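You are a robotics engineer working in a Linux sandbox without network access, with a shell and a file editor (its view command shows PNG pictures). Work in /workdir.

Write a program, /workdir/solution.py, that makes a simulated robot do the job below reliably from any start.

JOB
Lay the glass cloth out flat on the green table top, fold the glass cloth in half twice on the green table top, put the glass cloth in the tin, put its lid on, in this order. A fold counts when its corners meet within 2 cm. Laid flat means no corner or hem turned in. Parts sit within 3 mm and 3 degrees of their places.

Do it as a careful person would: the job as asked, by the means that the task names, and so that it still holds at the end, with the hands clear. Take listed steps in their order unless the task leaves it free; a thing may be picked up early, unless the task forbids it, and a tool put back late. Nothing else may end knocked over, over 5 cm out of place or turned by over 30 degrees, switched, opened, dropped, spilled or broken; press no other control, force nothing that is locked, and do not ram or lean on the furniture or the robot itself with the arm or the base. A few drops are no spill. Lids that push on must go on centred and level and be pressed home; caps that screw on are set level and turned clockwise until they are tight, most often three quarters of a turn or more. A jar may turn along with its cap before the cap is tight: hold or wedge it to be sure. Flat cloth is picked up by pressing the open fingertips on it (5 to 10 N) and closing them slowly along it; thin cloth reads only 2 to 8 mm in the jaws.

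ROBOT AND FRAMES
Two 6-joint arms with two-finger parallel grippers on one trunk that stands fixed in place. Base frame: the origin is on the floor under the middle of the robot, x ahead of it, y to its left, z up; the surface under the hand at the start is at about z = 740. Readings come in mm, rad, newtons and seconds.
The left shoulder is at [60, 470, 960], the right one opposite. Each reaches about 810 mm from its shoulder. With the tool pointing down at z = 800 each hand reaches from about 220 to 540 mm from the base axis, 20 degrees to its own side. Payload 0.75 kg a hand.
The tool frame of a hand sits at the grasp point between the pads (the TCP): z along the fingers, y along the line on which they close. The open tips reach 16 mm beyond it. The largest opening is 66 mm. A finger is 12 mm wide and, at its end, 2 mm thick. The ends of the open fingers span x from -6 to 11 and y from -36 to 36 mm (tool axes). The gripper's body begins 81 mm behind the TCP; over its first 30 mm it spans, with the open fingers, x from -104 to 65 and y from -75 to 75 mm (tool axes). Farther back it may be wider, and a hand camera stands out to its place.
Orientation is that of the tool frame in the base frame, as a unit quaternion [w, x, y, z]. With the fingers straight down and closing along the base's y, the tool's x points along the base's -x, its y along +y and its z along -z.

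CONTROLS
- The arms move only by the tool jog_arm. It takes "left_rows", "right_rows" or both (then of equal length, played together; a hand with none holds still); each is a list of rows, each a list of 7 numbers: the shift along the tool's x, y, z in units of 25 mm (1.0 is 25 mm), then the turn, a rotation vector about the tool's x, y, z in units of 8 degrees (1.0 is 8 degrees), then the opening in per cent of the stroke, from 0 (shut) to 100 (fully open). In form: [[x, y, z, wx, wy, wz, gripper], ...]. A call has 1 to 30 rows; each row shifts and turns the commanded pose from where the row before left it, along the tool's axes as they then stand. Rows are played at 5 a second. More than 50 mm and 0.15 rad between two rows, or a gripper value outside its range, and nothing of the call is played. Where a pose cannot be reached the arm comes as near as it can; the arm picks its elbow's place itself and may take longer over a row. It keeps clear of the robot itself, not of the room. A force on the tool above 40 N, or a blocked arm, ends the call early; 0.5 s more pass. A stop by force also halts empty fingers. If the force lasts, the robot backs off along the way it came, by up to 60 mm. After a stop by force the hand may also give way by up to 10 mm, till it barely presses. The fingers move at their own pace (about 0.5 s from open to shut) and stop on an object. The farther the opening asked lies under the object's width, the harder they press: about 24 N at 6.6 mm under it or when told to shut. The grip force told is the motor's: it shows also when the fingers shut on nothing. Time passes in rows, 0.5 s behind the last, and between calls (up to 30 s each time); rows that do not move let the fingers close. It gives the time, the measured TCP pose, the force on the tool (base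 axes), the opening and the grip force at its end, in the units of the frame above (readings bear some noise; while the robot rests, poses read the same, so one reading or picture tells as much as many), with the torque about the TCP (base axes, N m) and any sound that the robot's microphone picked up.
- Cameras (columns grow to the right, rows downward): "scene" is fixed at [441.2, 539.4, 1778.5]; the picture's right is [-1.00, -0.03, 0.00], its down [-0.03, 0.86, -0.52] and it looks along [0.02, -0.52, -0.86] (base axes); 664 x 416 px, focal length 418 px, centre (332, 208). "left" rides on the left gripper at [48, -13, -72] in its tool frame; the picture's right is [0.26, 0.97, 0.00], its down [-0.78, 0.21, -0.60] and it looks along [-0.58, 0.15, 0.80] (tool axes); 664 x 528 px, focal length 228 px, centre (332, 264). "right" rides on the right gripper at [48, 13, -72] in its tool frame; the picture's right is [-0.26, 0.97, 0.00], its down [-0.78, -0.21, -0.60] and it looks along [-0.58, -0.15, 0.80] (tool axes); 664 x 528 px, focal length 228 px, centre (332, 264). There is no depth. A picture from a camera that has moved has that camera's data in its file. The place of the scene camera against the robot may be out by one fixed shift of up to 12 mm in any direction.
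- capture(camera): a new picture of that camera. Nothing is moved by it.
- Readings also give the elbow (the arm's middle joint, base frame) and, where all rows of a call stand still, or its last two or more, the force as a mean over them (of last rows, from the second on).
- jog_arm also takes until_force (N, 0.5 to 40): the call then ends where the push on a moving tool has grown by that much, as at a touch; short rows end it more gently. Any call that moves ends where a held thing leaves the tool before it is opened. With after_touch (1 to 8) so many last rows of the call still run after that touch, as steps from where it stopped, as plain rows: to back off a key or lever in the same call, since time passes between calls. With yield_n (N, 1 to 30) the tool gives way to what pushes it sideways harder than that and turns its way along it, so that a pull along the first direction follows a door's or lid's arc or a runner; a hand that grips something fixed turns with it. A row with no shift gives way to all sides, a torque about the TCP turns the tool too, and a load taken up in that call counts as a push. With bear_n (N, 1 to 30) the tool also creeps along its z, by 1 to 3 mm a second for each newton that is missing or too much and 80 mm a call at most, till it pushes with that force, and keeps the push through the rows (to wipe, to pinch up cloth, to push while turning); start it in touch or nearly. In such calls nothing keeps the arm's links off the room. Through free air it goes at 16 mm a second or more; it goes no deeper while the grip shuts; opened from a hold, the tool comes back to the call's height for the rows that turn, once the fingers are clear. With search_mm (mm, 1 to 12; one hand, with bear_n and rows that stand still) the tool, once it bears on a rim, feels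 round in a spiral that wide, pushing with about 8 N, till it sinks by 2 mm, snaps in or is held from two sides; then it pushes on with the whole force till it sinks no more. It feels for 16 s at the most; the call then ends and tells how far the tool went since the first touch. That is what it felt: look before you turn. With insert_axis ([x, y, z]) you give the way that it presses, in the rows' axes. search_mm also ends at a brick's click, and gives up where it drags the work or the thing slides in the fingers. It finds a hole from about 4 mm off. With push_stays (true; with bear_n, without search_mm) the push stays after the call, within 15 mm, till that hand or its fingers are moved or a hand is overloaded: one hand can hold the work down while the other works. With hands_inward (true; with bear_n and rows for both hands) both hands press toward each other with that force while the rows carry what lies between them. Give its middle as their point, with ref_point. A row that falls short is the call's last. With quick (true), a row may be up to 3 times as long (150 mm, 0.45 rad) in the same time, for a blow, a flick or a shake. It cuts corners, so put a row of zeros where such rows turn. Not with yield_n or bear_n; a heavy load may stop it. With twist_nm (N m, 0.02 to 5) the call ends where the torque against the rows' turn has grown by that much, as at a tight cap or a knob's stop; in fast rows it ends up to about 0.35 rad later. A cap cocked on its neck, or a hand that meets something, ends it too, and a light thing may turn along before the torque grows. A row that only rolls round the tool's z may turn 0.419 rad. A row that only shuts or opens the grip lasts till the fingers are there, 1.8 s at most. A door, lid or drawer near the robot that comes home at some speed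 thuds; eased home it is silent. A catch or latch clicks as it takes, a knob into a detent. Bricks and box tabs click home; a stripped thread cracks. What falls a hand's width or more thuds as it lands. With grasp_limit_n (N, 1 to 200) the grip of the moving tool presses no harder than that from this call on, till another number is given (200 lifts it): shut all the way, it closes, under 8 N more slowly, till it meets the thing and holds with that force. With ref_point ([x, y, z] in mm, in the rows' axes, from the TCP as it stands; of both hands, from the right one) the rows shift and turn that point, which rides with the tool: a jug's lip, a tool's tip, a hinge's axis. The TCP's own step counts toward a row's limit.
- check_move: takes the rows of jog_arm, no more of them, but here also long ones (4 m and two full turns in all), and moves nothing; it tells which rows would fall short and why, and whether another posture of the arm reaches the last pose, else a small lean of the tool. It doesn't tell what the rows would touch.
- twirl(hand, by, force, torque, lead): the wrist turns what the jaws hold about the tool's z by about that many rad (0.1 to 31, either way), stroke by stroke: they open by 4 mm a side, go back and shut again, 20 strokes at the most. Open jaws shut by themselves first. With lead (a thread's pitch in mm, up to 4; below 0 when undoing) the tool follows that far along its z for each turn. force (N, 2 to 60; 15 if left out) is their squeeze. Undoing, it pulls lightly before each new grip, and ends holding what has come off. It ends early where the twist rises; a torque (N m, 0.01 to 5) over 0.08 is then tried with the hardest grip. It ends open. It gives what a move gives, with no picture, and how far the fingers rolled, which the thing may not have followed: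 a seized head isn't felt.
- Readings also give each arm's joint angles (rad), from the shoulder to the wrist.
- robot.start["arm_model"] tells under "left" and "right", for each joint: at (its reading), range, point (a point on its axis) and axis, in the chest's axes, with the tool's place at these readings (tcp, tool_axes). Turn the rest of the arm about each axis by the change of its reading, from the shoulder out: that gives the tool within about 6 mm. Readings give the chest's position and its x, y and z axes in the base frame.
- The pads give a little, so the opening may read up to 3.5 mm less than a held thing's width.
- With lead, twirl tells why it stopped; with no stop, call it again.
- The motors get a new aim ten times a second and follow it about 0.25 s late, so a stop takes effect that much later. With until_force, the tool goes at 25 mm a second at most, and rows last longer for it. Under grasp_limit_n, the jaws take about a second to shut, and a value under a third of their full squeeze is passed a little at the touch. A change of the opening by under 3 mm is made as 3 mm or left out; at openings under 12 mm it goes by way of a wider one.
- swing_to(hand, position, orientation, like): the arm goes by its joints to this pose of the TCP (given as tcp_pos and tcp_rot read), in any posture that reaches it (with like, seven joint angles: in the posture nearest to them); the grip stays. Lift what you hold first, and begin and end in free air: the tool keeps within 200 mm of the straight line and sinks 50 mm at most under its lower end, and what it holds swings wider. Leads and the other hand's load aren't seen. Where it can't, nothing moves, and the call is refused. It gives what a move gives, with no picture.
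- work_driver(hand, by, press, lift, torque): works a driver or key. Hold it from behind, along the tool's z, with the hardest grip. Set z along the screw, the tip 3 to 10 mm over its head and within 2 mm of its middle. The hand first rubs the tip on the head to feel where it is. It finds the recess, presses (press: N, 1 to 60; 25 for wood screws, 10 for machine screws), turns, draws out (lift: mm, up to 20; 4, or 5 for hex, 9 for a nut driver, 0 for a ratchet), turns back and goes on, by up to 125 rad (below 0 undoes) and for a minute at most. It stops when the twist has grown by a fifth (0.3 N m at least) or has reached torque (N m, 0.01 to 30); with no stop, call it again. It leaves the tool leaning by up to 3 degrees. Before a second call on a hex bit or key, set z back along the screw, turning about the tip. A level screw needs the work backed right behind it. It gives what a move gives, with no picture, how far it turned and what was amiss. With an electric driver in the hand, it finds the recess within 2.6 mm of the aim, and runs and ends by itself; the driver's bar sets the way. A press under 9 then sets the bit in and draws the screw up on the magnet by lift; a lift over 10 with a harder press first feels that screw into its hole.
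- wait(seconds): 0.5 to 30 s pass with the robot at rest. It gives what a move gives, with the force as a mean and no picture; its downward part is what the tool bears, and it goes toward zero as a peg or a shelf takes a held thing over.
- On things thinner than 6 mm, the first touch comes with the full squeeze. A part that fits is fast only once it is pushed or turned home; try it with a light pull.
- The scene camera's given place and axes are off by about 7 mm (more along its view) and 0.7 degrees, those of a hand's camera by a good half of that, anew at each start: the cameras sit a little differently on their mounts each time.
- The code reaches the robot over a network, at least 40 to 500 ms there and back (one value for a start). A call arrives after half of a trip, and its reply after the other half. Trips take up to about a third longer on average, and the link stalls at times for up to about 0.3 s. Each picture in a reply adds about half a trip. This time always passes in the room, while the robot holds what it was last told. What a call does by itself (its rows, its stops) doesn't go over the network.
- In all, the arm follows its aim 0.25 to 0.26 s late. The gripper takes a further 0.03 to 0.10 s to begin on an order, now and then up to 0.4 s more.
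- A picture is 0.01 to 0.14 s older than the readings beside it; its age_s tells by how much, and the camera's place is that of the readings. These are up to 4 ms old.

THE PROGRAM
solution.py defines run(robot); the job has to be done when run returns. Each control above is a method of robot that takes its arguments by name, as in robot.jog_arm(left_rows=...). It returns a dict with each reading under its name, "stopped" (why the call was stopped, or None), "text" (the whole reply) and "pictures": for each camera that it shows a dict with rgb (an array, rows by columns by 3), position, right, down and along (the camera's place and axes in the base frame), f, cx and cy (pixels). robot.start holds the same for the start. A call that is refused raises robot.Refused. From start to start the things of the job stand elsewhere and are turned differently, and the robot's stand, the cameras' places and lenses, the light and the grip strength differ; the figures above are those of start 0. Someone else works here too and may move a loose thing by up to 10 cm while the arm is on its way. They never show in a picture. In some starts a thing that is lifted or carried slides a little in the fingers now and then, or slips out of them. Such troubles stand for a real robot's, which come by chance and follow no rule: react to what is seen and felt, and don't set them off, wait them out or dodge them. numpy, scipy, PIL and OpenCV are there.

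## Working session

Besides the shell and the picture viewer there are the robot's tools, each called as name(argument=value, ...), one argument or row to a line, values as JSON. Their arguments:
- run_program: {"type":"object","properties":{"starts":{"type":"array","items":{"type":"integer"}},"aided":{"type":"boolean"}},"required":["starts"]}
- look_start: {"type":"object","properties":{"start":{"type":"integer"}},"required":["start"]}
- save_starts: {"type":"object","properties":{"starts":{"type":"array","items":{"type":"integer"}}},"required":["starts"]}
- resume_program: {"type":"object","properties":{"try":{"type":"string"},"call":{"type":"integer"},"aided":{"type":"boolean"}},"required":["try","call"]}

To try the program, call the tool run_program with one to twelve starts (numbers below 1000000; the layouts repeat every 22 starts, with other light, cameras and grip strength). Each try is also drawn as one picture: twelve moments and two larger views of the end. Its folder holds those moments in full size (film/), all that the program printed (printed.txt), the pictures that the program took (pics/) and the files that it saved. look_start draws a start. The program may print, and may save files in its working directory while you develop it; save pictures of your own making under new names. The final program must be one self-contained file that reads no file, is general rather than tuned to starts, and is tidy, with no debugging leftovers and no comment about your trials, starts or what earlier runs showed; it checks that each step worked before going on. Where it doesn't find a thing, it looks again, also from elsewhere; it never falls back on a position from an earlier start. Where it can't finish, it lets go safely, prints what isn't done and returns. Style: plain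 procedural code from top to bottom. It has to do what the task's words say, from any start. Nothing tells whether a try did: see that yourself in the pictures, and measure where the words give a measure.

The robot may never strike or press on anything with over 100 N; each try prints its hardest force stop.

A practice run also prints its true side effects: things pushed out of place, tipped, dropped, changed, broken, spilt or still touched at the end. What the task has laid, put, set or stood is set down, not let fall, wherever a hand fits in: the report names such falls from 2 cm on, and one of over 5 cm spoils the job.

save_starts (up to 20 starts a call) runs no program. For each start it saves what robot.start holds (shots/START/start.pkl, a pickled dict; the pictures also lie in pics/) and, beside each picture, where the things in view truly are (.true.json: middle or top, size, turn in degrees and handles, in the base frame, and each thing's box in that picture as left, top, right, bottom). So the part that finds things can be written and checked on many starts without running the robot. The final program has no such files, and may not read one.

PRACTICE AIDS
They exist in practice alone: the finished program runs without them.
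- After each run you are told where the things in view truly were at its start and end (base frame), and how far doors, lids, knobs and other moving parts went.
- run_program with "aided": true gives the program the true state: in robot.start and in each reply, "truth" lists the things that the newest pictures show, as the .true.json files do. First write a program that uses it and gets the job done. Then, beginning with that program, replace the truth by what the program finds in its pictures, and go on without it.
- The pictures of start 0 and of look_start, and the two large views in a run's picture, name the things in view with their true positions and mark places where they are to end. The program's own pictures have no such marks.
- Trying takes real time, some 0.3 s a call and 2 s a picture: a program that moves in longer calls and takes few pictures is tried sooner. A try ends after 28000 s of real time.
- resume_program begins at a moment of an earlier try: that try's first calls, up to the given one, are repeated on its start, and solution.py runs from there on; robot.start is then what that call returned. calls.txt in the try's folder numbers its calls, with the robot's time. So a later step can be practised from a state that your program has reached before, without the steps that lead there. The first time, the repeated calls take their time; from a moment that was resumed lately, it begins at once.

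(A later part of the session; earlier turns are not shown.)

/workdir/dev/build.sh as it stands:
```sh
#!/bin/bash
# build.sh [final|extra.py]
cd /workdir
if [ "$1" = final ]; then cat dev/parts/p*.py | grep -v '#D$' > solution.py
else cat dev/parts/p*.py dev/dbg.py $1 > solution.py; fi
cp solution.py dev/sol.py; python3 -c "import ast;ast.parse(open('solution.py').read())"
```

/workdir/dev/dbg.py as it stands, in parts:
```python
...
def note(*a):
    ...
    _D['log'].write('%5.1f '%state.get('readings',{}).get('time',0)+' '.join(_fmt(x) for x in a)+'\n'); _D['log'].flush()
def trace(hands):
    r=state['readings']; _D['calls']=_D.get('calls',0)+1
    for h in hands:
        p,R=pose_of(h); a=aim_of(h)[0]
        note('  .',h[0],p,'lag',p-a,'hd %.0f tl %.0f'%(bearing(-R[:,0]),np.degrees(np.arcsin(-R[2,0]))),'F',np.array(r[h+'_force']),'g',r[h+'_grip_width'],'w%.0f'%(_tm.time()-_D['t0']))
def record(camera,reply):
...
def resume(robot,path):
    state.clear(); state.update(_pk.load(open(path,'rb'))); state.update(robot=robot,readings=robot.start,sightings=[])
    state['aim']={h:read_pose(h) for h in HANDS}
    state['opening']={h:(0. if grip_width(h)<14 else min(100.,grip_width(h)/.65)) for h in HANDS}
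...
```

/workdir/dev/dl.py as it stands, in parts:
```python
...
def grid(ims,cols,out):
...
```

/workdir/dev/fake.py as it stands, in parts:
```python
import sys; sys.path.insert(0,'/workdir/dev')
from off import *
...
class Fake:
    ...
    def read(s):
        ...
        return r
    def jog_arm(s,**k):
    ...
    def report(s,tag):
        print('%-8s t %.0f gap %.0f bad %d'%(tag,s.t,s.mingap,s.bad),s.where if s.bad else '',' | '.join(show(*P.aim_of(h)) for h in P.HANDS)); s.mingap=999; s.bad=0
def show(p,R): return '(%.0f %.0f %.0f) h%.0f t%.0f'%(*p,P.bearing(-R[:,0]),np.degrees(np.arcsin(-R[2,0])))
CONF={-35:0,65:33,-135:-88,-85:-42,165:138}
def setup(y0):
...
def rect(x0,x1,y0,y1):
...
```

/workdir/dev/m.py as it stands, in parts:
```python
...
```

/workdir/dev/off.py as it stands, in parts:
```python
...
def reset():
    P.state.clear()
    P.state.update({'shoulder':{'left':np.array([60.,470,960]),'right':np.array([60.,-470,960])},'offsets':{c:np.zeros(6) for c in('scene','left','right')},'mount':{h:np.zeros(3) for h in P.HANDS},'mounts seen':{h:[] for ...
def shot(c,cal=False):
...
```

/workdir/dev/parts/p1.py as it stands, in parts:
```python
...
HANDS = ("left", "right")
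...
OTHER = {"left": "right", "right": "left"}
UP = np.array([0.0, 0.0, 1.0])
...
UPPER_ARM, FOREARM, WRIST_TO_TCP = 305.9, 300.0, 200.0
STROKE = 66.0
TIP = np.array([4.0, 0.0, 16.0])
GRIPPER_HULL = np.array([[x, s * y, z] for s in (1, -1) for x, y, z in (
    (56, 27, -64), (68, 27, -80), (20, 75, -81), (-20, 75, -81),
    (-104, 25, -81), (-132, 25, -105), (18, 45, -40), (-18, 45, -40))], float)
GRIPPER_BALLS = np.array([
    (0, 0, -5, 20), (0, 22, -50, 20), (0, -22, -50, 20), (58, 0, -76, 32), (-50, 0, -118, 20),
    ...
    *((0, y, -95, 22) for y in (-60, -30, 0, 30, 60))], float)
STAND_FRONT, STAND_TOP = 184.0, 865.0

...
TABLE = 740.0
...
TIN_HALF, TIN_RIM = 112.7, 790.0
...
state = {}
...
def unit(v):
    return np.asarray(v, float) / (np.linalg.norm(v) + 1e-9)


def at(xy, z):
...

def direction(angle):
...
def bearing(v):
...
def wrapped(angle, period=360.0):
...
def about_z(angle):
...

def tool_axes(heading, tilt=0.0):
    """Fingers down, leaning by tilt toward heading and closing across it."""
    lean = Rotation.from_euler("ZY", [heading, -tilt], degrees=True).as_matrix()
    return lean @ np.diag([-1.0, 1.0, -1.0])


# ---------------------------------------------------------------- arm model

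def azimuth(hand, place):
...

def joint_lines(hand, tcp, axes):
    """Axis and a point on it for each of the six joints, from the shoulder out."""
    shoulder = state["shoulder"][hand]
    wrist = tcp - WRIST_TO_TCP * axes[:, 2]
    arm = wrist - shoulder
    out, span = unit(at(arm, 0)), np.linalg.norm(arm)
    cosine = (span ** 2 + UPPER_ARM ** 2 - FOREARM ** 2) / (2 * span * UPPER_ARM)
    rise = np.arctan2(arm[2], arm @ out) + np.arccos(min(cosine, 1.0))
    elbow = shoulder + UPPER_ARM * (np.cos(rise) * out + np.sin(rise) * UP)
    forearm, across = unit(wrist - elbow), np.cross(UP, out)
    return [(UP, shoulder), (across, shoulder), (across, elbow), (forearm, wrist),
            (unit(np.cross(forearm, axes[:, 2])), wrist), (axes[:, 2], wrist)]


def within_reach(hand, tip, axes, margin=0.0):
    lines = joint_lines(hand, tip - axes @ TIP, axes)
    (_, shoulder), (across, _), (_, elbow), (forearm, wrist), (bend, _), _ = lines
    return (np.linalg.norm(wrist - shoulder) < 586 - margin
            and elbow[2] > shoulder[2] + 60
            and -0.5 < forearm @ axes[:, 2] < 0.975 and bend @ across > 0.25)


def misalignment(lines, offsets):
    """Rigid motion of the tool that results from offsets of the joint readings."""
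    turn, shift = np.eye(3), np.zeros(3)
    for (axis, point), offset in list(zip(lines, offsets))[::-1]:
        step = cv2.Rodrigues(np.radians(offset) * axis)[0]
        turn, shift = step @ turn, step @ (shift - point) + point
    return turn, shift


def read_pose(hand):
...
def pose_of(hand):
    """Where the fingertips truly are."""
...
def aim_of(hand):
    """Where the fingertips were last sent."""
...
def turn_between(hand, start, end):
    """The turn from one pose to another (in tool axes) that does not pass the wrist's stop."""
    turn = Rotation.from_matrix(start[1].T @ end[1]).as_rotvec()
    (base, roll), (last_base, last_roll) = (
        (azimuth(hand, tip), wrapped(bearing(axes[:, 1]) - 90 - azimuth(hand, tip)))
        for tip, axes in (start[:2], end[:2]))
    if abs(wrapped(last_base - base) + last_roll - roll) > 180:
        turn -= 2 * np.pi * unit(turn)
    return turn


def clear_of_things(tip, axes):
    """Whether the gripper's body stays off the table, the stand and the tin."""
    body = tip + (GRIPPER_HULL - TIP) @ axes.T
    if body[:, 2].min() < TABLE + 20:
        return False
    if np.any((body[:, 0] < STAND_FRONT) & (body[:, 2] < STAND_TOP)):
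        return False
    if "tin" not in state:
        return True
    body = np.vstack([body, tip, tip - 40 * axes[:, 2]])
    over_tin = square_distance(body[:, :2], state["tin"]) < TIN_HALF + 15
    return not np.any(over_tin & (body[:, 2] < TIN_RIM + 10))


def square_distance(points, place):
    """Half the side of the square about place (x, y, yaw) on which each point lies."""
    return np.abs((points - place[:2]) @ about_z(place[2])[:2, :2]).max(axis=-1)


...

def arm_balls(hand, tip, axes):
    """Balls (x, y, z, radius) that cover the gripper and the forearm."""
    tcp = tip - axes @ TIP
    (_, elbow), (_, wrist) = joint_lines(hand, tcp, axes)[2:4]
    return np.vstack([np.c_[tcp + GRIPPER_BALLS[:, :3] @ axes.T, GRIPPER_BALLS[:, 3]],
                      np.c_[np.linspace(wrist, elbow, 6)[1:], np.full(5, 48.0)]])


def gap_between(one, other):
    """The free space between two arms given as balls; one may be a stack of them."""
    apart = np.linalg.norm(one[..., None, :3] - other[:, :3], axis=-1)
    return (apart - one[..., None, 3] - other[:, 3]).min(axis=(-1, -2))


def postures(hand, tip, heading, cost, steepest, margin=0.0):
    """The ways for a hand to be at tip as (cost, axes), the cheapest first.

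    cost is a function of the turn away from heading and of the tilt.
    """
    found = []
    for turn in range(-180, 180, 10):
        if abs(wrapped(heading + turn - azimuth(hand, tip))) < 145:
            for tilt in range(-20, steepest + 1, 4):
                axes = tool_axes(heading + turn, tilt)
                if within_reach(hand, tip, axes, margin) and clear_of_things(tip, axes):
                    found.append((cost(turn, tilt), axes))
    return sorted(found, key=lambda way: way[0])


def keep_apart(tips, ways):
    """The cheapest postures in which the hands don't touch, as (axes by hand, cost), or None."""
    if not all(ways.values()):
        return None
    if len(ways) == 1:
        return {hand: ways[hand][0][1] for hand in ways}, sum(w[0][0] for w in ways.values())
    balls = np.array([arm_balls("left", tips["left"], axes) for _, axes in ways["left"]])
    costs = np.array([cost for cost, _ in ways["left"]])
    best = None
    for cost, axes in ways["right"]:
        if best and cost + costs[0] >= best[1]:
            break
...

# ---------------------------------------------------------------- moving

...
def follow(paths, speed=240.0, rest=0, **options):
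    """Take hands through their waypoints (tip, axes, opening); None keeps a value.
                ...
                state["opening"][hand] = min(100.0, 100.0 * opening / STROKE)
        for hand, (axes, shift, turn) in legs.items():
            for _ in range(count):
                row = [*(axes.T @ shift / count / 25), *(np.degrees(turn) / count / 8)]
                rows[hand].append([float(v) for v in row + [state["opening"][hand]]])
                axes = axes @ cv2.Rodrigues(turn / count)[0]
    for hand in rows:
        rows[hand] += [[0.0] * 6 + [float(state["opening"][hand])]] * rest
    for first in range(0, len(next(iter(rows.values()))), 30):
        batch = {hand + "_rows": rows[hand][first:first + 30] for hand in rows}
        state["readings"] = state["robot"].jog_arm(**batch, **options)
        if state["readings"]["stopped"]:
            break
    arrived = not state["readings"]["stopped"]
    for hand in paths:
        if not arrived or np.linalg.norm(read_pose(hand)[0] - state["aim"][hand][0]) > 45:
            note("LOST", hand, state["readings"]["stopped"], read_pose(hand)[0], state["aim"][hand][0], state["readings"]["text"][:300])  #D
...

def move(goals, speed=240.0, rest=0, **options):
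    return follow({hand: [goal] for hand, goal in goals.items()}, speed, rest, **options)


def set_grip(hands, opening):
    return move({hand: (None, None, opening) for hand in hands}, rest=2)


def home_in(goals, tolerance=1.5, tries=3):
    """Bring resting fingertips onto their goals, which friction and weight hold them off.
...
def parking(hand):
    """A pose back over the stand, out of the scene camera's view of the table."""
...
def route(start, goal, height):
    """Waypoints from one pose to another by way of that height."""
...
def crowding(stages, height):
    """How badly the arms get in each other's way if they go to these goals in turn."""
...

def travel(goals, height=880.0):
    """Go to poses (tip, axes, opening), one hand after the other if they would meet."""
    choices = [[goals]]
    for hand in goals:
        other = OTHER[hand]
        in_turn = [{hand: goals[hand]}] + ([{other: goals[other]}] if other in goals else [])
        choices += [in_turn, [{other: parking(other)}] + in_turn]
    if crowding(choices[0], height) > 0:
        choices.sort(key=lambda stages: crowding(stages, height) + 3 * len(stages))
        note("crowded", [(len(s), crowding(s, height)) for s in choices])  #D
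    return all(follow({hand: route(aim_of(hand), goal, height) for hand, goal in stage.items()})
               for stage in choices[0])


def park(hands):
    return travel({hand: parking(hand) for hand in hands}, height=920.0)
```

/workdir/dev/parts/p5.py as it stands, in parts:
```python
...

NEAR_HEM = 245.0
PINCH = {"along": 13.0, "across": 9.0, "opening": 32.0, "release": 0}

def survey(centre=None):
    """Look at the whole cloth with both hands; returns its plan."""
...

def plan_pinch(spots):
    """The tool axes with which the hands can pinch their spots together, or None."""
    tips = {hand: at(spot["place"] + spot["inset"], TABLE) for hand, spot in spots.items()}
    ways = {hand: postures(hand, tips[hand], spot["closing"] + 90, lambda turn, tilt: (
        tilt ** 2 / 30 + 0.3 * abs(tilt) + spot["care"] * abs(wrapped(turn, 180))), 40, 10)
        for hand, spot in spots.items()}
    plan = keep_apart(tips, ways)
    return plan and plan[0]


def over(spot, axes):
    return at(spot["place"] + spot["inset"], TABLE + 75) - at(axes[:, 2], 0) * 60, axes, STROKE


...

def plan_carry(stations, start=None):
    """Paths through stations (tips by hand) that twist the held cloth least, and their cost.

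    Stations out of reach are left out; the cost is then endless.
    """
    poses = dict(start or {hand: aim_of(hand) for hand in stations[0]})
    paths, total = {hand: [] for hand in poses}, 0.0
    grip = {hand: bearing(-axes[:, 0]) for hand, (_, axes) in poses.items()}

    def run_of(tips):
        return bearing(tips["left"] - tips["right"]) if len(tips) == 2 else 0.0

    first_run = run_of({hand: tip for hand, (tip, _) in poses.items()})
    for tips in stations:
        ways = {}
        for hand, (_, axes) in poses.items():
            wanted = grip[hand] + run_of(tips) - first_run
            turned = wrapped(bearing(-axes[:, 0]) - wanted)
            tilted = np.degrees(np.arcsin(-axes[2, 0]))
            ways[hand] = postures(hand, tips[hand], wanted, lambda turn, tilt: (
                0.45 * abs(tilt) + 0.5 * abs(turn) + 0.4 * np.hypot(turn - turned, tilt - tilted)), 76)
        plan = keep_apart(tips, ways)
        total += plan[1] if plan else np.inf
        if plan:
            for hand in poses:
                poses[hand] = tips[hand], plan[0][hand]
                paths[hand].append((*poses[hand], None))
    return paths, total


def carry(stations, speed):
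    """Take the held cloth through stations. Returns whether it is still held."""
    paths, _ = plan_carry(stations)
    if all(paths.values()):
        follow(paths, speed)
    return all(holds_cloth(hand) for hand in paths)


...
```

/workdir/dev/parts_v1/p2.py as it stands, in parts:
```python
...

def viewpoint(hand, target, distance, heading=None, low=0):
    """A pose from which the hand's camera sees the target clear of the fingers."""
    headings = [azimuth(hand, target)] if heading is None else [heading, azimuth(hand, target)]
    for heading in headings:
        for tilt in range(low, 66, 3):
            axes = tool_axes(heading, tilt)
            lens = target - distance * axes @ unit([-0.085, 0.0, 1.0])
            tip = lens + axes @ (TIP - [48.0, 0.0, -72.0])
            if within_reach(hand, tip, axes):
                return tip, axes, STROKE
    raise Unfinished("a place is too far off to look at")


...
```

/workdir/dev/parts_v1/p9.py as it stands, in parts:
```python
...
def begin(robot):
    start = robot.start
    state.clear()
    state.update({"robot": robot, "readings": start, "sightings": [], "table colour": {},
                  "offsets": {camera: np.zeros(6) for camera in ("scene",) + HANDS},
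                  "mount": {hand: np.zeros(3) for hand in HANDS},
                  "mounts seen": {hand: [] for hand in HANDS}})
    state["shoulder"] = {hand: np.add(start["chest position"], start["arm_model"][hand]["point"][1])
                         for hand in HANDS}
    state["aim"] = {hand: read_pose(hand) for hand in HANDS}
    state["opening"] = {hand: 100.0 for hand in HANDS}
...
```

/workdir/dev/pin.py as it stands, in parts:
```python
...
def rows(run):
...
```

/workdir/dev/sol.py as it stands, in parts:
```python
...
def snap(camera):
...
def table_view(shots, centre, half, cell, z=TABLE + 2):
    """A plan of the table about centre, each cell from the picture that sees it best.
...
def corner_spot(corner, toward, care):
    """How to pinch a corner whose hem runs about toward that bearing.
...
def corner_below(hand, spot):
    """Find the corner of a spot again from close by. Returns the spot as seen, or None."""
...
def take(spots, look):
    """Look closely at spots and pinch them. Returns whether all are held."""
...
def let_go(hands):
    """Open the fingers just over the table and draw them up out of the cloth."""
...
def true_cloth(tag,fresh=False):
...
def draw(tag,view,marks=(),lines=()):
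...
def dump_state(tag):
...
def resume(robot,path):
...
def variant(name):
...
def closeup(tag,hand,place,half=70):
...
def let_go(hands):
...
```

```bash
cd /workdir; rm -rf dev/parts_v2; cp -r dev/parts dev/parts_v2; python3 - <<'EOF'
import re
p='dev/parts/p1.py'; s=open(p).read()
def rep(a,b):
    global s
    assert s.count(a)==1,(s.count(a),a); s=s.replace(a,b)
def block(start,end,new):
    global s
    i=s.index(start); j=s.index(end,i); s=s[:i]+new+s[j:]
rep('''    return np.asarray(v, float) / (np.linalg.norm(v) + 1e-9)
''','''    return np.asarray(v, float) / (np.linalg.norm(v, axis=-1, keepdims=True) + 1e-9)


def dot(a, b):
    return (a * b).sum(axis=-1)


def distance(a, b):
    return np.linalg.norm(np.subtract(a, b), axis=-1)
''')
block('def tool_axes','# ---------------------------------------------------------------- arm model','''def tool_axes(heading, tilt=0.0, roll=0.0):
    """Fingers down, leaning by tilt toward heading and closing across it; roll leans them sideways."""
    angles = np.stack(np.broadcast_arrays(heading, roll, np.negative(tilt)), axis=-1)
    return Rotation.from_euler("ZXY", angles, degrees=True).as_matrix() @ np.diag([-1.0, 1.0, -1.0])


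def heading_of(axes):
    return bearing(axes[:, 1]) - 90


def angle_between(axes, other):
    return np.degrees(np.arccos(np.clip(((axes * other).sum(axis=(-1, -2)) - 1) / 2, -1, 1)))


''')
block('def joint_lines','def misalignment','''def joint_lines(hand, tcp, axes):
    """Axis and a point on it for each of the six joints, from the shoulder out."""
    shoulder, fingers = state["shoulder"][hand], axes[..., 2]
    wrist = tcp - WRIST_TO_TCP * fingers
    arm = wrist - shoulder
    out, span = unit(arm * [1, 1, 0]), np.linalg.norm(arm, axis=-1)
    cosine = (span ** 2 + UPPER_ARM ** 2 - FOREARM ** 2) / (2 * span * UPPER_ARM)
    rise = (np.arctan2(arm[..., 2], dot(arm, out)) + np.arccos(np.minimum(cosine, 1.0)))[..., None]
    elbow = shoulder + UPPER_ARM * (np.cos(rise) * out + np.sin(rise) * UP)
    forearm, across = unit(wrist - elbow), np.cross(UP, out)
    return [(UP, shoulder), (across, shoulder), (across, elbow), (forearm, wrist),
            (unit(np.cross(forearm, fingers)), wrist), (fingers, wrist)]


def wrist_roll(hand, tip, axes):
    bend = joint_lines(hand, tip - axes @ TIP, axes)[4][0]
    return np.degrees(np.arctan2(dot(bend, axes[..., 0]), dot(bend, axes[..., 1])))


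def within_reach(hand, tip, axes, margin=0.0):
    lines = joint_lines(hand, tip - axes @ TIP, axes)
    (_, shoulder), (across, _), (_, elbow), (forearm, wrist), (bend, _), (fingers, _) = lines
    return ((distance(wrist, shoulder) < 586 - margin) & (elbow[..., 2] > shoulder[2] + 60)
            & (dot(forearm, fingers) > -0.5) & (dot(forearm, fingers) < 0.975)
            & (dot(bend, across) > 0.25) & (np.abs(wrist_roll(hand, tip, axes)) < 150))


''')
rep('''        (azimuth(hand, tip), wrapped(bearing(axes[:, 1]) - 90 - azimuth(hand, tip)))''','''        (azimuth(hand, tip), wrapped(heading_of(axes) - azimuth(hand, tip)))''')
block('def clear_of_things','def square_distance','''def on_gripper(tip, axes, points):
    """Where points given in the tool's frame are."""
    return tip + (points - TIP) @ np.swapaxes(axes, -1, -2)


def clear_of_things(tip, axes):
    """Whether the gripper's body stays off the table, the stand and the tin."""
    body = on_gripper(tip, axes, GRIPPER_HULL)
    blocked = (body[..., 2] < TABLE + 20) | (body[..., 0] < STAND_FRONT) & (body[..., 2] < STAND_TOP)
    if "tin" not in state:
        return ~blocked.any(axis=-1)
    body = on_gripper(tip, axes, np.vstack([GRIPPER_HULL, FINGER_HULL]))
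    on_tin = (square_distance(body[..., :2], state["tin"]) < TIN_HALF + 12) & (body[..., 2] < TIN_RIM + 10)
    return ~(blocked.any(axis=-1) | on_tin.any(axis=-1))


''')
rep('''GRIPPER_BALLS =''','''FINGER_HULL = np.array([[4, y, z] for y in (-16, 16) for z in (16, -24)], float)
GRIPPER_BALLS =''')
block('def arm_balls','# ---------------------------------------------------------------- moving','''def arm_balls(hand, tip, axes):
    """The centres of balls with BALL_RADII that cover the gripper and the forearm."""
    (_, elbow), (_, wrist) = joint_lines(hand, tip - axes @ TIP, axes)[2:4]
    return np.concatenate([on_gripper(tip, axes, GRIPPER_BALLS[:, :3]),
                           np.linspace(wrist, elbow, 6, axis=-2)[..., 1:, :]], axis=-2)


def gap_between(one, other):
    """The free space between two arms given as balls; one may be a stack of them."""
    return (distance(one[..., None, :], other) - BALL_RADII[:, None] - BALL_RADII).min(axis=(-1, -2))


def postures(hand, tip, candidates, costs, margin=0.0):
    """Those of the candidate axes with which a hand can be at tip and their costs, cheapest first."""
    usable = within_reach(hand, tip, candidates, margin) & clear_of_things(tip, candidates)
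    order = np.flatnonzero(usable & np.isfinite(costs))
    order = order[np.argsort(costs[order])][:500]
    return candidates[order], costs[order]


def keep_apart(tips, ways):
    """The cheapest postures in which the hands don't touch, as (axes by hand, cost), or None."""
    if not all(len(costs) for _, costs in ways.values()):
        return None
    if len(ways) == 1:
        (hand, (candidates, costs)), = ways.items()
        return {hand: candidates[0]}, costs[0]
    (left, left_costs), (right, right_costs) = ways["left"], ways["right"]
    left_balls = arm_balls("left", tips["left"], left)
    best, least = None, np.inf
    for axes, cost, balls in zip(right, right_costs, arm_balls("right", tips["right"], right)):
        count = np.searchsorted(left_costs, least - cost)
        if count == 0:
            break
        gaps = gap_between(left_balls[:count], balls)
        totals = np.where(gaps > 20, cost + left_costs[:count] + 1.5 * np.maximum(40 - gaps, 0), np.inf)
        if totals.min() < least:
            best, least = {"left": left[np.argmin(totals)], "right": axes}, totals.min()
    return best and (best, least)


''')
rep('''STAND_FRONT, STAND_TOP''','''BALL_RADII = np.r_[GRIPPER_BALLS[:, 3], np.full(5, 48.0)]
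STAND_FRONT, STAND_TOP''')
block('''    for first in range(0, len(next(iter(rows''','def move(','''    arrived = True
    for first in range(0, len(next(iter(rows.values()))), 30):
        batch = {hand + "_rows": rows[hand][first:first + 30] for hand in rows}
        reply = state["readings"] = state["robot"].jog_arm(**batch, **options)
        arrived = not reply["stopped"] and "out of reach" not in reply["text"]
        if not arrived:
            break
    if not arrived or any(distance(read_pose(hand)[0], state["aim"][hand][0]) > 45 for hand in paths):
        note("LOST", reply["stopped"], [(h, read_pose(h)[0], state["aim"][h][0]) for h in paths], [l for l in reply["text"].split("\\n") if not l.startswith(("left_", "right_", "chest", "time", "truth"))][:3])  #D
        lose_aim(paths)
        arrived = False
    trace(paths)  #D
    return arrived


def lose_aim(hands):
    """After a motion that ended early, all that is known of the hands' aims is where they are."""
    for hand in hands:
        state["aim"][hand] = read_pose(hand)
        state["adrift"].add(hand)


def regain_aim(hand):
    """Send a hand in free air to its aim outright, so that later steps start from a known pose."""
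    tcp, axes = state["aim"][hand]
    try:
        state["readings"] = state["robot"].swing_to(
            hand=hand, position=tcp.tolist(), like=list(state["readings"][hand + "_joint angles"]),
            orientation=np.roll(Rotation.from_matrix(axes).as_quat(), 1).tolist())
        state["adrift"].discard(hand)
    except state["robot"].Refused as refusal:
        note("REFUSED", refusal)  #D
        pass


''')
rep('''    return move({hand: (None, None, opening) for hand in hands}, rest=2)
''','''    """Open or shut the fingers; if a stop halts them on the way, they are told again."""
    return any(move({hand: (None, None, opening) for hand in hands}, rest=2) for _ in range(3))
''')
block('def travel','def park(','''def travel(goals, height=880.0):
    """Go to poses (tip, axes, opening), one hand after the other if they would meet."""
    choices = [[goals]]
    for hand in goals:
        other = OTHER[hand]
        in_turn = [{hand: goals[hand]}] + ([{other: goals[other]}] if other in goals else [])
        choices += [in_turn, [{other: parking(other)}] + in_turn]
    if crowding(choices[0], height) > 0:
        choices.sort(key=lambda stages: crowding(stages, height) + 3 * len(stages))
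        note("crowded", [(len(s), crowding(s, height)) for s in choices])  #D
    for stage in choices[0]:
        if not any(follow({hand: route(aim_of(hand), goal, height + extra) for hand, goal in stage.items()})
                   for extra in (0, 30)):
            return False
        for hand in state["adrift"] & set(stage):
            regain_aim(hand)
    return True


''')
open(p,'w').write(s)
p='dev/parts/p2.py'; s=open(p).read()
rep("def viewpoint(hand, target, distance, heading=None, low=0):","def viewpoint(hand, target, standoff, heading=None, low=0):")
rep("lens = target - distance * axes","lens = target - standoff * axes")
open(p,'w').write(s)
p='dev/parts/p9.py'; s=open(p).read()
rep('''"table colour": {},''','''"table colour": {}, "adrift": set(),''')
open(p,'w').write(s)
p='dev/dbg.py'; s=open(p).read()
rep("state.update(robot=robot,readings=robot.start,sightings=[])","state.update(robot=robot,readings=robot.start,sightings=[],adrift=set(HANDS))")
rep("'hd %.0f tl %.0f'%(bearing(-R[:,0]),np.degrees(np.arcsin(-R[2,0])))","posture(R)")
rep("def trace(hands):","""def posture(R):
    h,r,t=Rotation.from_matrix(R@np.diag([-1.,1,-1])).as_euler('ZXY',degrees=True); return 'hd %.0f tl %.0f ro %.0f'%(h,-t,r)
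def trace(hands):""")
open(p,'w').write(s)
p='dev/off.py'; s=open(p).read()
rep("'sightings':[]})","'sightings':[],'adrift':set()})")
open(p,'w').write(s)
p='dev/fake.py'; s=open(p).read()
rep("def show(p,R): return '(%.0f %.0f %.0f) h%.0f t%.0f'%(*p,P.bearing(-R[:,0]),np.degrees(np.arcsin(-R[2,0])))","def show(p,R): return '(%.0f %.0f %.0f) '%tuple(p)+P.posture(R)")
open(p,'w').write(s)

p='dev/parts/p5.py'; s=open(p).read()
block('def plan_pinch','def over(','''def plan_pinch(spots):
    """The tool axes with which the hands can pinch their spots together, or None."""
    turn, tilt = (grid.ravel() for grid in np.meshgrid(np.arange(-180, 180, 5), np.arange(-20, 41, 4)))
    tips, ways = {}, {}
    for hand, spot in spots.items():
        tips[hand] = at(spot["place"] + spot["inset"], TABLE)
        costs = tilt ** 2 / 30 + 0.3 * np.abs(tilt) + spot["care"] * np.abs(wrapped(turn, 180))
        ways[hand] = postures(hand, tips[hand], tool_axes(spot["closing"] + 90 + turn, tilt), costs, 10)
    plan = keep_apart(tips, ways)
    return plan and plan[0]


''')
block('def plan_carry','def carry(','''def plan_carry(stations, start=None):
    """Paths through stations (tips by hand) that twist the held cloth least, and their cost.

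    Stations out of reach are left out; the cost is then endless.
    """
    def run_of(tips):
        return bearing(tips["left"] - tips["right"]) if len(tips) == 2 else 0.0

    poses = dict(start or {hand: aim_of(hand) for hand in stations[0]})
    paths, total = {hand: [] for hand in poses}, 0.0
    first_run = run_of({hand: tip for hand, (tip, _) in poses.items()})
    grip = {hand: heading_of(axes) - first_run for hand, (_, axes) in poses.items()}
    for tips in stations:
        ways = {}
        for hand, (last_tip, last_axes) in poses.items():
            wanted = grip[hand] + run_of(tips)
            candidates = about_z(wanted) @ CARRYING_AXES
            costs = (0.5 * angle_between(candidates, tool_axes(wanted))
                     + 0.4 * angle_between(candidates, last_axes) + 15 * np.abs(candidates[:, 2, 1]))
            unwinding = np.abs(wrist_roll(hand, tips[hand], candidates) - wrist_roll(hand, last_tip, last_axes))
            ways[hand] = postures(hand, tips[hand], candidates, np.where(unwinding < 130, costs, np.inf))
        plan = keep_apart(tips, ways)
        total += plan[1] if plan else np.inf
        if plan:
            for hand in poses:
                poses[hand] = tips[hand], plan[0][hand]
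                paths[hand].append((*poses[hand], None))
    return paths, total


''')
rep('''NEAR_HEM = 245.0
''','''NEAR_HEM = 258.0
CARRYING_AXES = tool_axes(*np.mgrid[-120:121:10, -40:81:5, -40:41:10].reshape(3, -1))
''')
open(p,'w').write(s)
EOF
grep -n "distance" dev/parts/p*.py | grep -v "square_distance\|hull_distance" ; awk -F'\t' '$0 ~ / 2(1[6-9]|2[0-4])\./' runs/013_start9/calls.txt | cut -c1-120; head -3 runs/013_start9/calls.txt | cut -c1-150
```

```text
dev/parts/p1.py:55:def distance(a, b):
dev/parts/p1.py:121:    return ((distance(wrist, shoulder) < 586 - margin) & (elbow[..., 2] > shoulder[2] + 60)
dev/parts/p1.py:215:    return (distance(one[..., None, :], other) - BALL_RADII[:, None] - BALL_RADII).min(axis=(-1, -2))
dev/parts/p1.py:289:    if not arrived or any(distance(read_pose(hand)[0], state["aim"][hand][0]) > 45 for hand in paths):
dev/parts/p2.py:131:    """Signed distance of each pixel from the convex outline of the corners."""
147 220.1 s jog_arm
148 220.5 s capture
149 221.0 s capture
150 221.7 s capture
151 224.3 s jog_arm
152 224.6 s capture
1 3.0 s jog_arm
2 3.4 s capture
3 4.0 s capture
```

```bash
cd /workdir; grep -o "text \[.*" runs/018_start5/printed.txt | cut -c1-330 | sort | uniq -c | head -8
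cat > dev/parts/p6.py <<'EOF'

# ---------------------------------------------------------------- folding

FOLD = {"hinge": True, "care": 0.8, "arch": 1.0}


def four_corners(view):
    """The corners of a rectangle of cloth: near left, near right, far right, far left."""
    outline = view["outline"]
    places = np.array([outline[np.argmax(outline @ way)] for way in ([-1, 1], [-1, -1], [1, -1], [1, 1])])
    sides = unit(np.roll(places, -1, axis=0) - places)
    return [{"place": place, "inward": bearing(side - last)}
            for place, side, last in zip(places, sides, np.roll(sides, 1, axis=0))]


def fold_spots(moves):
    """How to pinch the corners that are to be moved; moves holds (corner, target) by hand."""
    return {hand: corner_spot(corner, bearing((target if FOLD["hinge"] else moves[OTHER[hand]][0])["place"]
                                              - corner["place"]), FOLD["care"])
            for hand, (corner, target) in moves.items()}


def arch(starts, ends):
    """Stations on which an end of the cloth is turned over onto the other."""
    return [{hand: at(starts[hand] + share * (ends[hand] - starts[hand]),
                      TABLE + 8 + FOLD["arch"] * rise * distance(starts[hand], ends[hand])) for hand in HANDS}
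            for share, rise in ((0.06, 0.12), (0.25, 0.33), (0.5, 0.47), (0.75, 0.32), (0.92, 0.13), (1, 0.02))]


def fold_over(moves):
    """Take one end of the cloth by its corners and lay them on those of the other end."""
    spots, targets = fold_spots(moves), {}
    for hand, (_, target) in moves.items():
        travel({hand: viewpoint(hand, at(target["place"], TABLE), 200)})
        targets[hand] = corner_below(hand, target) or target
    if not take(spots, corner_below):
        return False
    true_cloth("pinched", True)  #D
    starts = {hand: pose_of(hand)[0][:2] for hand in HANDS}
    ends = {hand: target["place"] + 13 * direction(target["inward"]) for hand, target in targets.items()}
    note("fold", starts, ends)  #D
    stations = arch(starts, ends)
    carry(stations[:3], 130)
    true_cloth("top", True); [snap(hand) for hand in HANDS]  #D
    held = carry(stations[3:], 130)
    home_in(ends, tolerance=2.5, tries=2)
    true_cloth("held", True); [snap(hand) for hand in HANDS]  #D
    let_go(HANDS)
    return held


def first_fold(view):
    near_left, near_right, far_right, far_left = four_corners(view)
    return fold_over({"left": (far_left, near_left), "right": (far_right, near_right)})


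def second_fold(view):
    near_left, near_right, far_right, far_left = four_corners(view)
    if view["centre"][1] > 0:
        return fold_over({"left": (far_left, far_right), "right": (near_left, near_right)})
    return fold_over({"left": (near_right, near_left), "right": (far_right, far_left)})
EOF
cat > dev/x7.py <<'EOF'

FLAT_TRIES=8; PRESS_PICS=True
def round_hook(attempt,faults): return faults
EOF
dev/build.sh dev/x7.py; cat > /tmp/t3.py <<'EOF'
import sys,os,time; sys.path.insert(0,'/workdir/dev')
import fake, sol as S, numpy as np
from fake import *
tr=S.trace
for y0,m in((-35,25),(-135,-25),(-135,-80),(165,138)):
  for hinge in (True,False):
    f=setup(y0); S.FOLD['hinge']=hinge; t=time.time()
    def pin(spots,axes,_p=S.pinch):
        _p(spots,axes); f.report('pinch')
    def lg(h,_l=S.let_go):
        f.report('end'); _l(h)
    op,ol=S.pinch,S.let_go; S.pinch,S.let_go=pin,lg
    print('==',y0,m,hinge)
    print(S.first_fold(rect(258,604,m-173,m+173)))
    if not hinge: print(S.second_fold(rect(258,431,m-173,m+173)))
    S.pinch,S.let_go=op,ol; print('cpu %.1f'%(time.time()-t))
EOF
python3 /tmp/t3.py
```

```text
      1 text ["left joints allow a turn about the tool's z of: [2.967, -2.967]", "right joints allow a turn about the tool's z of: [2.967, -2.967]"]
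      1 text ["right joints allow a turn about the tool's z of: [0.175, -0.175]"]
      3 text ["right joints allow a turn about the tool's z of: [1.92, -4.189]"]
      1 text ["right joints allow a turn about the tool's z of: [2.269, -3.665]"]
      1 text ['right hand out of reach, approached as far as the arm can: row 1 (row 1: the arm is stretched; short by 30.0 mm and 0.0 rad)', "right joints allow a turn about the tool's z of: [2.443, -3.491]"]
      1 text ['right hand out of reach, approached as far as the arm can: row 1 (row 1: the arm is stretched; short by 30.0 mm and 0.0 rad)', "right joints allow a turn about the tool's z of: [2.443, -3.665]"]
      1 text ['right hand out of reach, approached as far as the arm can: row 8 (row 8: the arm is stretched; short by 14.0 mm and 0.0 rad)', "right joints allow a turn about the tool's z of: [2.443, -3.665]"]
      2 text []
== -35 25 True
pinch    t 17 gap 59 bad 0  (591 189 752) hd 95 tl -12 ro 0 | (591 -139 752) hd -115 tl -16 ro 0
end      t 22 gap 158 bad 0  (267 189 754) hd 95 tl -0 ro 0 | (267 -139 754) hd -95 tl -5 ro 0
True
cpu 0.4
== -35 25 False
pinch    t 16 gap 59 bad 0  (595 185 752) hd -0 tl 12 ro 0 | (595 -135 752) hd -175 tl -16 ro 0
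end      t 21 gap 159 bad 0  (267 189 755) hd 0 tl -0 ro 0 | (267 -139 755) hd -175 tl 10 ro 0
True
pinch    t 50 gap 11 bad 0  (418 189 752) hd 90 tl -4 ro 0 | (271 189 752) hd 85 tl 36 ro 0
end      t 56 gap 39 bad 0  (422 -139 755) hd 90 tl -35 ro -10 | (267 -139 755) hd 85 tl 20 ro 0
True
cpu 1.1
== -135 -25 True
pinch    t 17 gap 59 bad 0  (591 139 752) hd 105 tl -20 ro 0 | (591 -189 752) hd -95 tl -12 ro 0
end      t 22 gap 156 bad 0  (267 139 754) hd 95 tl -5 ro 0 | (267 -189 754) hd -95 tl -0 ro 0
True
cpu 0.4
== -135 -25 False
pinch    t 16 gap 59 bad 0  (595 135 752) hd 175 tl -16 ro 0 | (595 -185 752) hd -0 tl 12 ro 0
end      t 21 gap 159 bad 0  (267 139 755) hd 175 tl 10 ro 0 | (267 -189 755) hd -0 tl -0 ro 0
True
pinch    t 47 gap 26 bad 0  (271 -189 752) hd -85 tl 36 ro 0 | (418 -189 752) hd -90 tl -4 ro 0
end      t 52 gap 39 bad 0  (267 139 755) hd -85 tl 20 ro 0 | (422 139 755) hd -90 tl -35 ro 10
True
cpu 0.9
== -135 -80 True
pinch    t 16 gap 56 bad 0  (591 84 752) hd -65 tl 28 ro 0 | (591 -244 752) hd -90 tl -0 ro 0
end      t 21 gap 122 bad 0  (267 84 754) hd -65 tl -0 ro 0 | (267 -244 754) hd -90 tl -0 ro 0
True
cpu 0.4
== -135 -80 False
pinch    t 14 gap 56 bad 0  (595 80 752) hd -15 tl 28 ro 0 | (595 -240 752) hd -0 tl 4 ro 0
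end      t 20 gap 161 bad 0  (267 84 755) hd -15 tl -0 ro 0 | (267 -244 755) hd 0 tl -0 ro 0
True
False
cpu 0.5
== 165 138 True
False
cpu 0.0
== 165 138 False
False
False
cpu 0.2
```

```bash
cd /workdir; cut -c1-260 runs/018_start5/printed.txt | grep -v keys | head -30; tail -5 runs/018_start5/printed.txt | cut -c1-330; grep -h "LOST" runs/013_*/log.txt | cut -c1-200 | head -8
```

```text
parked t 2.8 [ 152.1 -199.8  931.2] [2.1 0.2 1.2]
   text ["left joints allow a turn about the tool's z of: [2.967, -2.967]", "right joints allow a turn about the tool's z of: [2.967, -2.967]"]
above t 5.2 [ 210.8 -138.1  862.1] [-4.2 -1.1  2.1]
   text ["right joints allow a turn about the tool's z of: [1.92, -4.189]"]
right hand would fall short: row 5 (row 5: the arm would meet the robot's body; short by 10.0 mm and 0.0 rad; no clear posture reaches the last pose from here; it does with the tool turned by [-0.192, 0.192, 0.0] rad about the base axes)
down t 6.4 [ 215.  -131.1  752.1] [-0.   5.9  7.1]
   text ["right joints allow a turn about the tool's z of: [0.175, -0.175]"]
up t 7.6 [ 212.7 -140.8  852.2] [-2.3 -3.8 -7.8]
   text ["right joints allow a turn about the tool's z of: [1.92, -4.189]"]
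swung t 8.3 [ 211.6 -142.1  852.6] [-3.4 -5.1 -7.4]
   text []
up t 9.1 [ 210.9 -143.6  855.6] [ -4.1  -6.6 -14.4]
   text ["right joints allow a turn about the tool's z of: [1.92, -4.189]"]
far t 11.5 [ 543.3 -138.5  860.2] [-16.7  -1.5  -9.8]
   text ['right hand out of reach, approached as far as the arm can: row 8 (row 8: the arm is stretched; short by 14.0 mm and 0.0 rad)', "right joints allow a turn about the tool's z of: [2.443, -3.665]"]
far t 12.2 [ 540.8 -140.4  862.2] [0. 0. 0.]
   text ['right hand out of reach, approached as far as the arm can: row 1 (row 1: the arm is stretched; short by 30.0 mm and 0.0 rad)', "right joints allow a turn about the tool's z of: [2.443, -3.665]"]
far2 t 13.0 [ 541.  -140.4  862.5] [0. 0. 0.]
   text ['right hand out of reach, approached as far as the arm can: row 1 (row 1: the arm is stretched; short by 30.0 mm and 0.0 rad)', "right joints allow a turn about the tool's z of: [2.443, -3.491]"]
back t 14.5 [ 406.2 -136.7  899.9] [ 6.2  0.3 -0.1]
   text ["right joints allow a turn about the tool's z of: [2.269, -3.665]"]
swung t 15.3 [ 401.1 -139.9  894.3] [ 1.1 -2.9 -5.7]
   text []
200 0 right hand would fall short: row 13, 14, 15, 16, 17, 18, 19 (row 13: the arm would meet the robot's body; short by 4.0 mm and 0.0 rad; no clear posture reaches the last pose from here; it does with the tool turned by [0.0, 0.524, 0.0] rad about the base 
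215 0 right hand would fall short: row 16, 17, 18, 19 (row 16: the arm would meet the robot's body; short by 10.0 mm and 0.0 rad; no clear posture reaches the last pose from here; it does with the tool turned by [0.0, 0.262, 0.0] rad about the base axes)
230 0 right hand would fall short: row 16, 17, 18, 19 (row 16: the arm would meet the robot's body; short by 7.0 mm and 0.0 rad; no clear posture reaches the last pose from here; it does with the tool turned by [-0.192, 0.192, 0.0] rad about the base axes)
245 0 every row is in reach
200 -137 right hand would fall short: row 13, 14, 15, 16, 17, 18, 19 (row 13: the arm would meet the robot's body; short by 4.0 mm and 0.0 rad; no clear posture reaches the last pose from here; it does with the tool turned by [0.0, 0.524, 0.0] rad about the ba
215 -137 right hand would fall short: row 16, 17, 18, 19 (row 16: the arm would meet the robot's body; short by 10.0 mm and 0.0 rad; no clear posture reaches the last pose from here; it does with the tool turned by [0.0, 0.262, 0.0] rad about the base axes)
230 -137 right hand would fall short: row 16, 17, 18, 19 (row 16: the arm would meet the robot's body; short by 7.0 mm and 0.0 rad; no clear posture reaches the last pose from here; it does with the tool turned by [-0.192, 0.192, 0.0] rad about the base axes)
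245 -137 every row is in reach
200 -300 right hand would fall short: row 13, 14, 15, 16, 17, 18, 19 (row 13: the arm would meet the robot's body; short by 4.0 mm and 0.0 rad; no clear posture reaches the last pose from here; it does with the tool turned by [0.0, 0.524, 0.0] rad about the base axes)
215 -300 right hand would fall short: row 16, 17, 18, 19 (row 16: the arm would meet the robot's body; short by 10.0 mm and 0.0 rad; no clear posture reaches the last pose from here; it does with the tool turned by [0.0, 0.262, 0.0] rad about the base axes)
230 -300 right hand would fall short: row 16, 17, 18, 19 (row 16: the arm would meet the robot's body; short by 7.0 mm and 0.0 rad; no clear posture reaches the last pose from here; it does with the tool turned by [-0.192, 0.192, 0.0] rad about the base axes)
245 -300 every row is in reach
254.5 LOST left stopped in row 4 (left hand): the held thing left the tool; the commanded pose is now the measured one [601.6 105.5 840.7] [435.0 130.8 1159.0] time: 254.5
254.5 LOST right stopped in row 4 (left hand): the held thing left the tool; the commanded pose is now the measured one [594.2 -165.3 839.6] [436.3 -138.3 1156.8] time: 254.5
330.3 LOST left None [308.8 279.1 1026.9] [426.0 184.3 1025.2] time: 330.3
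330.3 LOST right None [428.8 -213.7 1023.7] [425.7 -189.0 1027.7] time: 330.3
358.5 LOST left stopped in row 1 (left hand): the held thing left the tool; the commanded pose is now the measured one [438.3 63.5 1156.7] [433.2 76.0 1157.1] time: 358.5
358.5 LOST right stopped in row 1 (left hand): the held thing left the tool; the commanded pose is now the measured one [431.9 -72.0 1152.6] [436.0 -83.5 1154.8] time: 358.5
162.9 LOST left stopped in row 1 (left hand): the held thing left the tool; the commanded pose is now the measured one [308.5 135.9 772.8] [433.6 105.7 1154.9] time: 162.9
162.9 LOST right stopped in row 1 (left hand): the held thing left the tool; the commanded pose is now the measured one [293.4 -183.9 774.4] [436.1 -169.6 1153.7] time: 162.9
```

```bash
cd /workdir; python3 - <<'EOF'
p='dev/parts/p5.py'; s=open(p).read()
a='''        costs = tilt ** 2 / 30 + 0.3 * np.abs(tilt) + spot["care"] * np.abs(wrapped(turn, 180))
'''
b='''        heading = spot["closing"] + 90 + turn
        costs = (tilt ** 2 / 30 + 0.3 * np.abs(tilt) + spot["care"] * np.abs(wrapped(turn, 180))
                 + 0.15 * np.maximum(np.abs(wrapped(heading - azimuth(hand, tips[hand]))) - 75, 0))
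'''
assert a in s; s=s.replace(a,b).replace('tool_axes(spot["closing"] + 90 + turn, tilt), costs, 10)','tool_axes(heading, tilt), costs, 10)')
open(p,'w').write(s)
EOF
cat > dev/x7.py <<'EOF'

FLAT_TRIES=8; PRESS_PICS=True
def round_hook(attempt,faults): return faults
def pairs(tag):
    c=true_cloth(tag,True); d=lambda i,j: round(float(np.linalg.norm(c[i]-c[j])))
    print(tag,c.astype(int).tolist(),'03',d(0,3),'12',d(1,2),'01',d(0,1),'23',d(2,3))
def run(robot):
    resume(robot,'/workdir/runs/013_start9/state_flat.pkl')
    k=variant('e1'); FOLD['hinge']=k%2==0
    view=table_view([snap(c) for c in HANDS+('scene',)],np.array([425.,-80]),330,1.5)
    print(FOLD,first_fold(view)); pairs('after')
    move({h:(None,None,STROKE) for h in HANDS})
    for h in HANDS: closeup('rel'+h[0],h,pose_of(h)[0])
    view=survey(np.array([340.,-80])); draw('fold1',view); dump_state('fold1')
EOF
dev/build.sh dev/x7.py; python3 /tmp/t3.py | head -12
```

```text
== -35 25 True
pinch    t 14 gap 59 bad 0  (591 189 752) hd -85 tl 16 ro -0 | (591 -139 752) hd 80 tl 24 ro 0
end      t 19 gap 52 bad 0  (267 189 754) hd -85 tl -0 ro 0 | (267 -139 754) hd 80 tl -0 ro 0
True
cpu 0.4
== -35 25 False
pinch    t 14 gap 59 bad 0  (595 185 752) hd -0 tl 12 ro 0 | (595 -135 752) hd -0 tl 20 ro 0
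end      t 20 gap 157 bad 0  (267 189 755) hd -0 tl -0 ro 0 | (267 -139 755) hd -0 tl -0 ro 0
True
pinch    t 47 gap 43 bad 0  (418 189 752) hd -90 tl 8 ro 0 | (271 189 752) hd 85 tl 36 ro 0
end      t 53 gap 40 bad 0  (422 -139 755) hd -80 tl 40 ro 0 | (267 -139 755) hd 85 tl 10 ro 0
True
```

resume_program(
  try="013_start9",
  call=150,
  aided=true,
)

```text
start 9: the program ran to its end; ended at 270 s after 41 calls; force stops 0; side effects: none; picture: runs/019_start9/film.png
truly, at the start (base frame, mm): glass cloth middle [476.0, -150.0, 759.0], its own corners [[386.0, -132.0, 741.0], [399.0, -252.0, 741.0], [546.0, -132.0, 741.0], [444.0, -41.0, 741.0]], 24% lying open; green table top top [570.0, -135.0, 740.0], turned 90.0 degrees; tin top [410.0, -480.0, 744.0], turned -90.0 degrees; tin lid middle [408.0, 161.0, 757.0], turned -57.0 degrees; tin middle [410.0, -480.0, 765.0], turned -90.0 degrees
truly, at the end (base frame, mm): glass cloth middle [315.0, -80.0, 743.0], its own corners [[234.0, 82.0, 741.0], [277.0, -264.0, 743.0], [293.0, -246.0, 759.0], [253.0, 78.0, 745.0]], 47% lying open; green table top top [570.0, -135.0, 740.0], turned 90.0 degrees; tin top [410.0, -480.0, 744.0], turned -90.0 degrees; tin lid middle [445.0, 239.0, 757.0], turned -80.0 degrees; tin middle [410.0, -480.0, 765.0], turned -90.0 degrees; tube sleeve middle [363.0, 429.0, 775.0], turned -90.0 degrees; tube sleeve middle [411.0, 429.0, 775.0], turned -90.0 degrees; blue sample tube middle [459.0, 429.0, 785.0], turned -90.0 degrees; yellow sample tube middle [507.0, 429.0, 785.0], turned -90.0 degrees; tube sleeve middle [363.0, 475.0, 775.0], turned -90.0 degrees; tube sleeve middle [411.0, 475.0, 775.0], turned -90.0 degrees; red sample tube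 middle [459.0, 475.0, 785.0], turned -90.0 degrees
{'hinge': True, 'care': 0.8, 'arch': 1.0} True
after [[234, 82, 741], [277, -264, 743], [293, -246, 759], [253, 78, 745]] 03 20 12 29 01 349 23 327
```

```bash
cd /workdir; cut -c1-150 runs/019_start9/log.txt | tail -42; ls runs/019_start9/pics | tail -22 | tr '\n' ' '; python3 dev/m.py a 4 1 runs/019_start9/d0*.png
```

```text
221.7 VARIANT 0
225.8   . l [257.3 60.3 857.5] lag [3.0 -1.93 6.2] hd -65 tl 1 ro 0 F [0.50 -1.40 1.60] g 65.8 w741
226.9 corner left [242.6 86.7] place=[246.7 91.4] inward=-42.8 index=329 angles=[96.6 93.9 94.0]
230.1   . r [271.2 -233.2 856.7] lag [7.2 1.54 5.4] hd 49 tl 1 ro -0 F [1.50 0.30 1.90] g 65.5 w748
231.2 corner right [246.3 -255.2] place=[250.8 -257.0] inward=45.7 index=407 angles=[110.9 104.0 95.9]
234.6   . l [568.2 110.5 809.8] lag [-5.0 4.0 -5.2] hd -58 tl 23 ro -0 F [2.10 -0.80 1.20] g 65.8 w754
234.6   . r [594.3 -256.3 810.1] lag [-0.28 -5.0 -4.9] hd 91 tl 7 ro 1 F [0.70 0.30 2.00] g 65.5 w754
234.6 corner left [598.6 95.0] place=[602.0 91.8] inward=-131.8 index=269 angles=[88.9 91.9 99.1]
234.6 corner right [607.6 -251.8] place=[604.2 -254.2] inward=138.5 index=108 angles=[88.0 96.0 93.0]
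237.3   . l [587.6 87.7 745.8] lag [-1.64 5.2 -3.2] hd -59 tl 24 ro 0 F [-8.1 5.4 8.8] g 31.9 w764
237.3   . r [587.7 -245.3 742.7] lag [-3.4 0.14 -6.3] hd 91 tl 8 ro 1 F [0.40 0.40 2.00] g 31.7 w764
239.6   . l [589.3 83.2 745.5] lag [-1.65 5.9 -3.5] hd -58 tl 23 ro -0 F [-6.7 6.0 7.5] g 31.9 w774
239.6   . r [588.4 -244.5 742.4] lag [-6.1 1.04 -6.6] hd 91 tl 8 ro 1 F [-4.0 -0.50 4.0] g 31.7 w774
239.6 landing left=[-0.02 0.66 5.5] right=[-2.71 0.90 2.44]
241.7   . l [598.0 75.9 745.4] lag [7.0 -1.43 16.4] hd -58 tl 25 ro 0 F [-6.7 4.6 17.2] g 31.9 w780
241.7   . r [594.0 -241.9 741.9] lag [-0.44 3.7 10.3] hd 91 tl 8 ro -0 F [-8.2 -2.30 18.8] g 32.4 w780
241.7 pressed left=([7.0 -1.43 5.4] 9.4) right=([-0.44 3.7 1.92] 15.2)
245.1   . l [595.8 70.1 745.7] lag [4.9 -7.2 16.8] hd -58 tl 26 ro 0 F [-1.70 1.00 16.0] g 1.90 w797
245.1   . r [595.0 -241.3 741.8] lag [0.58 4.3 10.1] hd 91 tl 9 ro -0 F [-7.4 -1.60 16.9] g 2.40 w797
247.6   . l [589.6 74.3 745.9] lag [-1.26 -2.96 -6.1] hd -59 tl 24 ro 0 F [5.3 -2.60 5.1] g 1.70 w811
247.6   . r [590.7 -243.3 742.4] lag [-3.8 2.31 -9.6] hd 91 tl 8 ro 1 F [3.2 0.80 5.2] g 2.40 w811
247.6 TRUE pinched open 0.94 top 759.0 ((271 92 744) (275 -259 751) (593 -243 756) (594 69 748))
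247.6 fold left=[589.6 74.3] right=[590.7 -243.3] left=[256.0 82.4] right=[259.9 -247.7]
251.0   . l [421.0 78.2 884.7] lag [-1.87 -0.12 -20.2] hd -59 tl -2 ro -1 F [6.0 -7.9 -0.70] g 1.70 w823
251.0   . r [424.4 -245.3 889.3] lag [-0.88 0.19 -14.1] hd 91 tl -1 ro 2 F [5.0 3.2 -1.70] g 2.40 w823
251.0 TRUE top open 0.47 top 903.0 ((269 91 745) (275 -259 751) (427 -242 902) (426 71 883))
255.6   . l [253.7 82.3 752.7] lag [-2.37 -0.07 -2.02] hd -59 tl -5 ro 0 F [-1.90 1.10 0.70] g 1.70 w838
255.6   . r [261.6 -245.9 754.4] lag [1.64 1.77 -0.22] hd 91 tl 0 ro -0 F [0.70 3.5 1.40] g 2.40 w838
255.6 TRUE held open 0.47 top 768.0 ((249 90 741) (273 -262 741) (264 -244 767) (259 73 750))
258.3   . l [254.0 81.6 745.9] lag [-2.03 -0.81 2.86] hd -59 tl -5 ro 0 F [-2.30 1.80 9.7] g 1.70 w852
258.3   . r [260.5 -245.6 743.7] lag [0.57 2.11 0.69] hd 91 tl 0 ro -0 F [1.20 1.80 4.7] g 2.40 w852
261.2   . l [254.0 81.5 746.5] lag [-2.04 -0.89 3.5] hd -59 tl -5 ro 0 F [0.20 1.70 0.90] g 33.6 w863
261.2   . r [259.8 -246.7 743.2] lag [-0.08 1.02 0.21] hd 91 tl -0 ro 0 F [-0.80 -0.20 8.9] g 34.6 w863
262.7   . l [249.4 90.2 811.9] lag [-6.6 7.8 -18.1] hd -59 tl -8 ro 0 F [-0.60 0.20 -3.2] g 33.6 w870
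262.7   . r [254.0 -254.3 821.4] lag [-6.0 -6.6 -8.6] hd 91 tl -1 ro 1 F [-0.50 0.70 -2.80] g 34.3 w870
262.7 TRUE after open 0.47 top 759.0 ((234 82 741) (277 -264 743) (293 -246 759) (253 78 745))
264.4   . l [249.3 90.0 812.9] lag [-6.7 7.6 -17.1] hd -59 tl -8 ro 0 F [0.00 -0.10 -2.80] g 65.8 w876
264.4   . r [254.6 -253.3 823.0] lag [-5.3 -5.7 -7.0] hd 91 tl -1 ro 1 F [0.90 1.40 -2.70] g 66.0 w876
268.1   . l [336.7 107.1 996.4] lag [-3.3 1.67 -18.0] hd -90 tl 13 ro -2 F [-1.10 0.70 -2.60] g 65.8 w882
268.1   . r [337.5 -268.1 1001.7] lag [-2.51 -2.70 -12.7] hd 90 tl 14 ro 2 F [-1.40 -0.70 -2.40] g 66.0 w882
268.1 TRUE survey open 0.47 top 759.0 ((234 82 741) (277 -264 743) (293 -246 759) (253 78 745))
268.1 STATE fold1
205_left.json 205_left.png 206_right.json 206_right.png 208_scene.json 208_scene.png 209_left.json 209_left.png 210_right.json 210_right.png 214_scene.json 214_scene.png 216_left.json 216_left.png 217_right.json 217_right.png 219_left.json 219_left.png 220_right.json 220_right.png 221_scene.json 221_scene.png 
```

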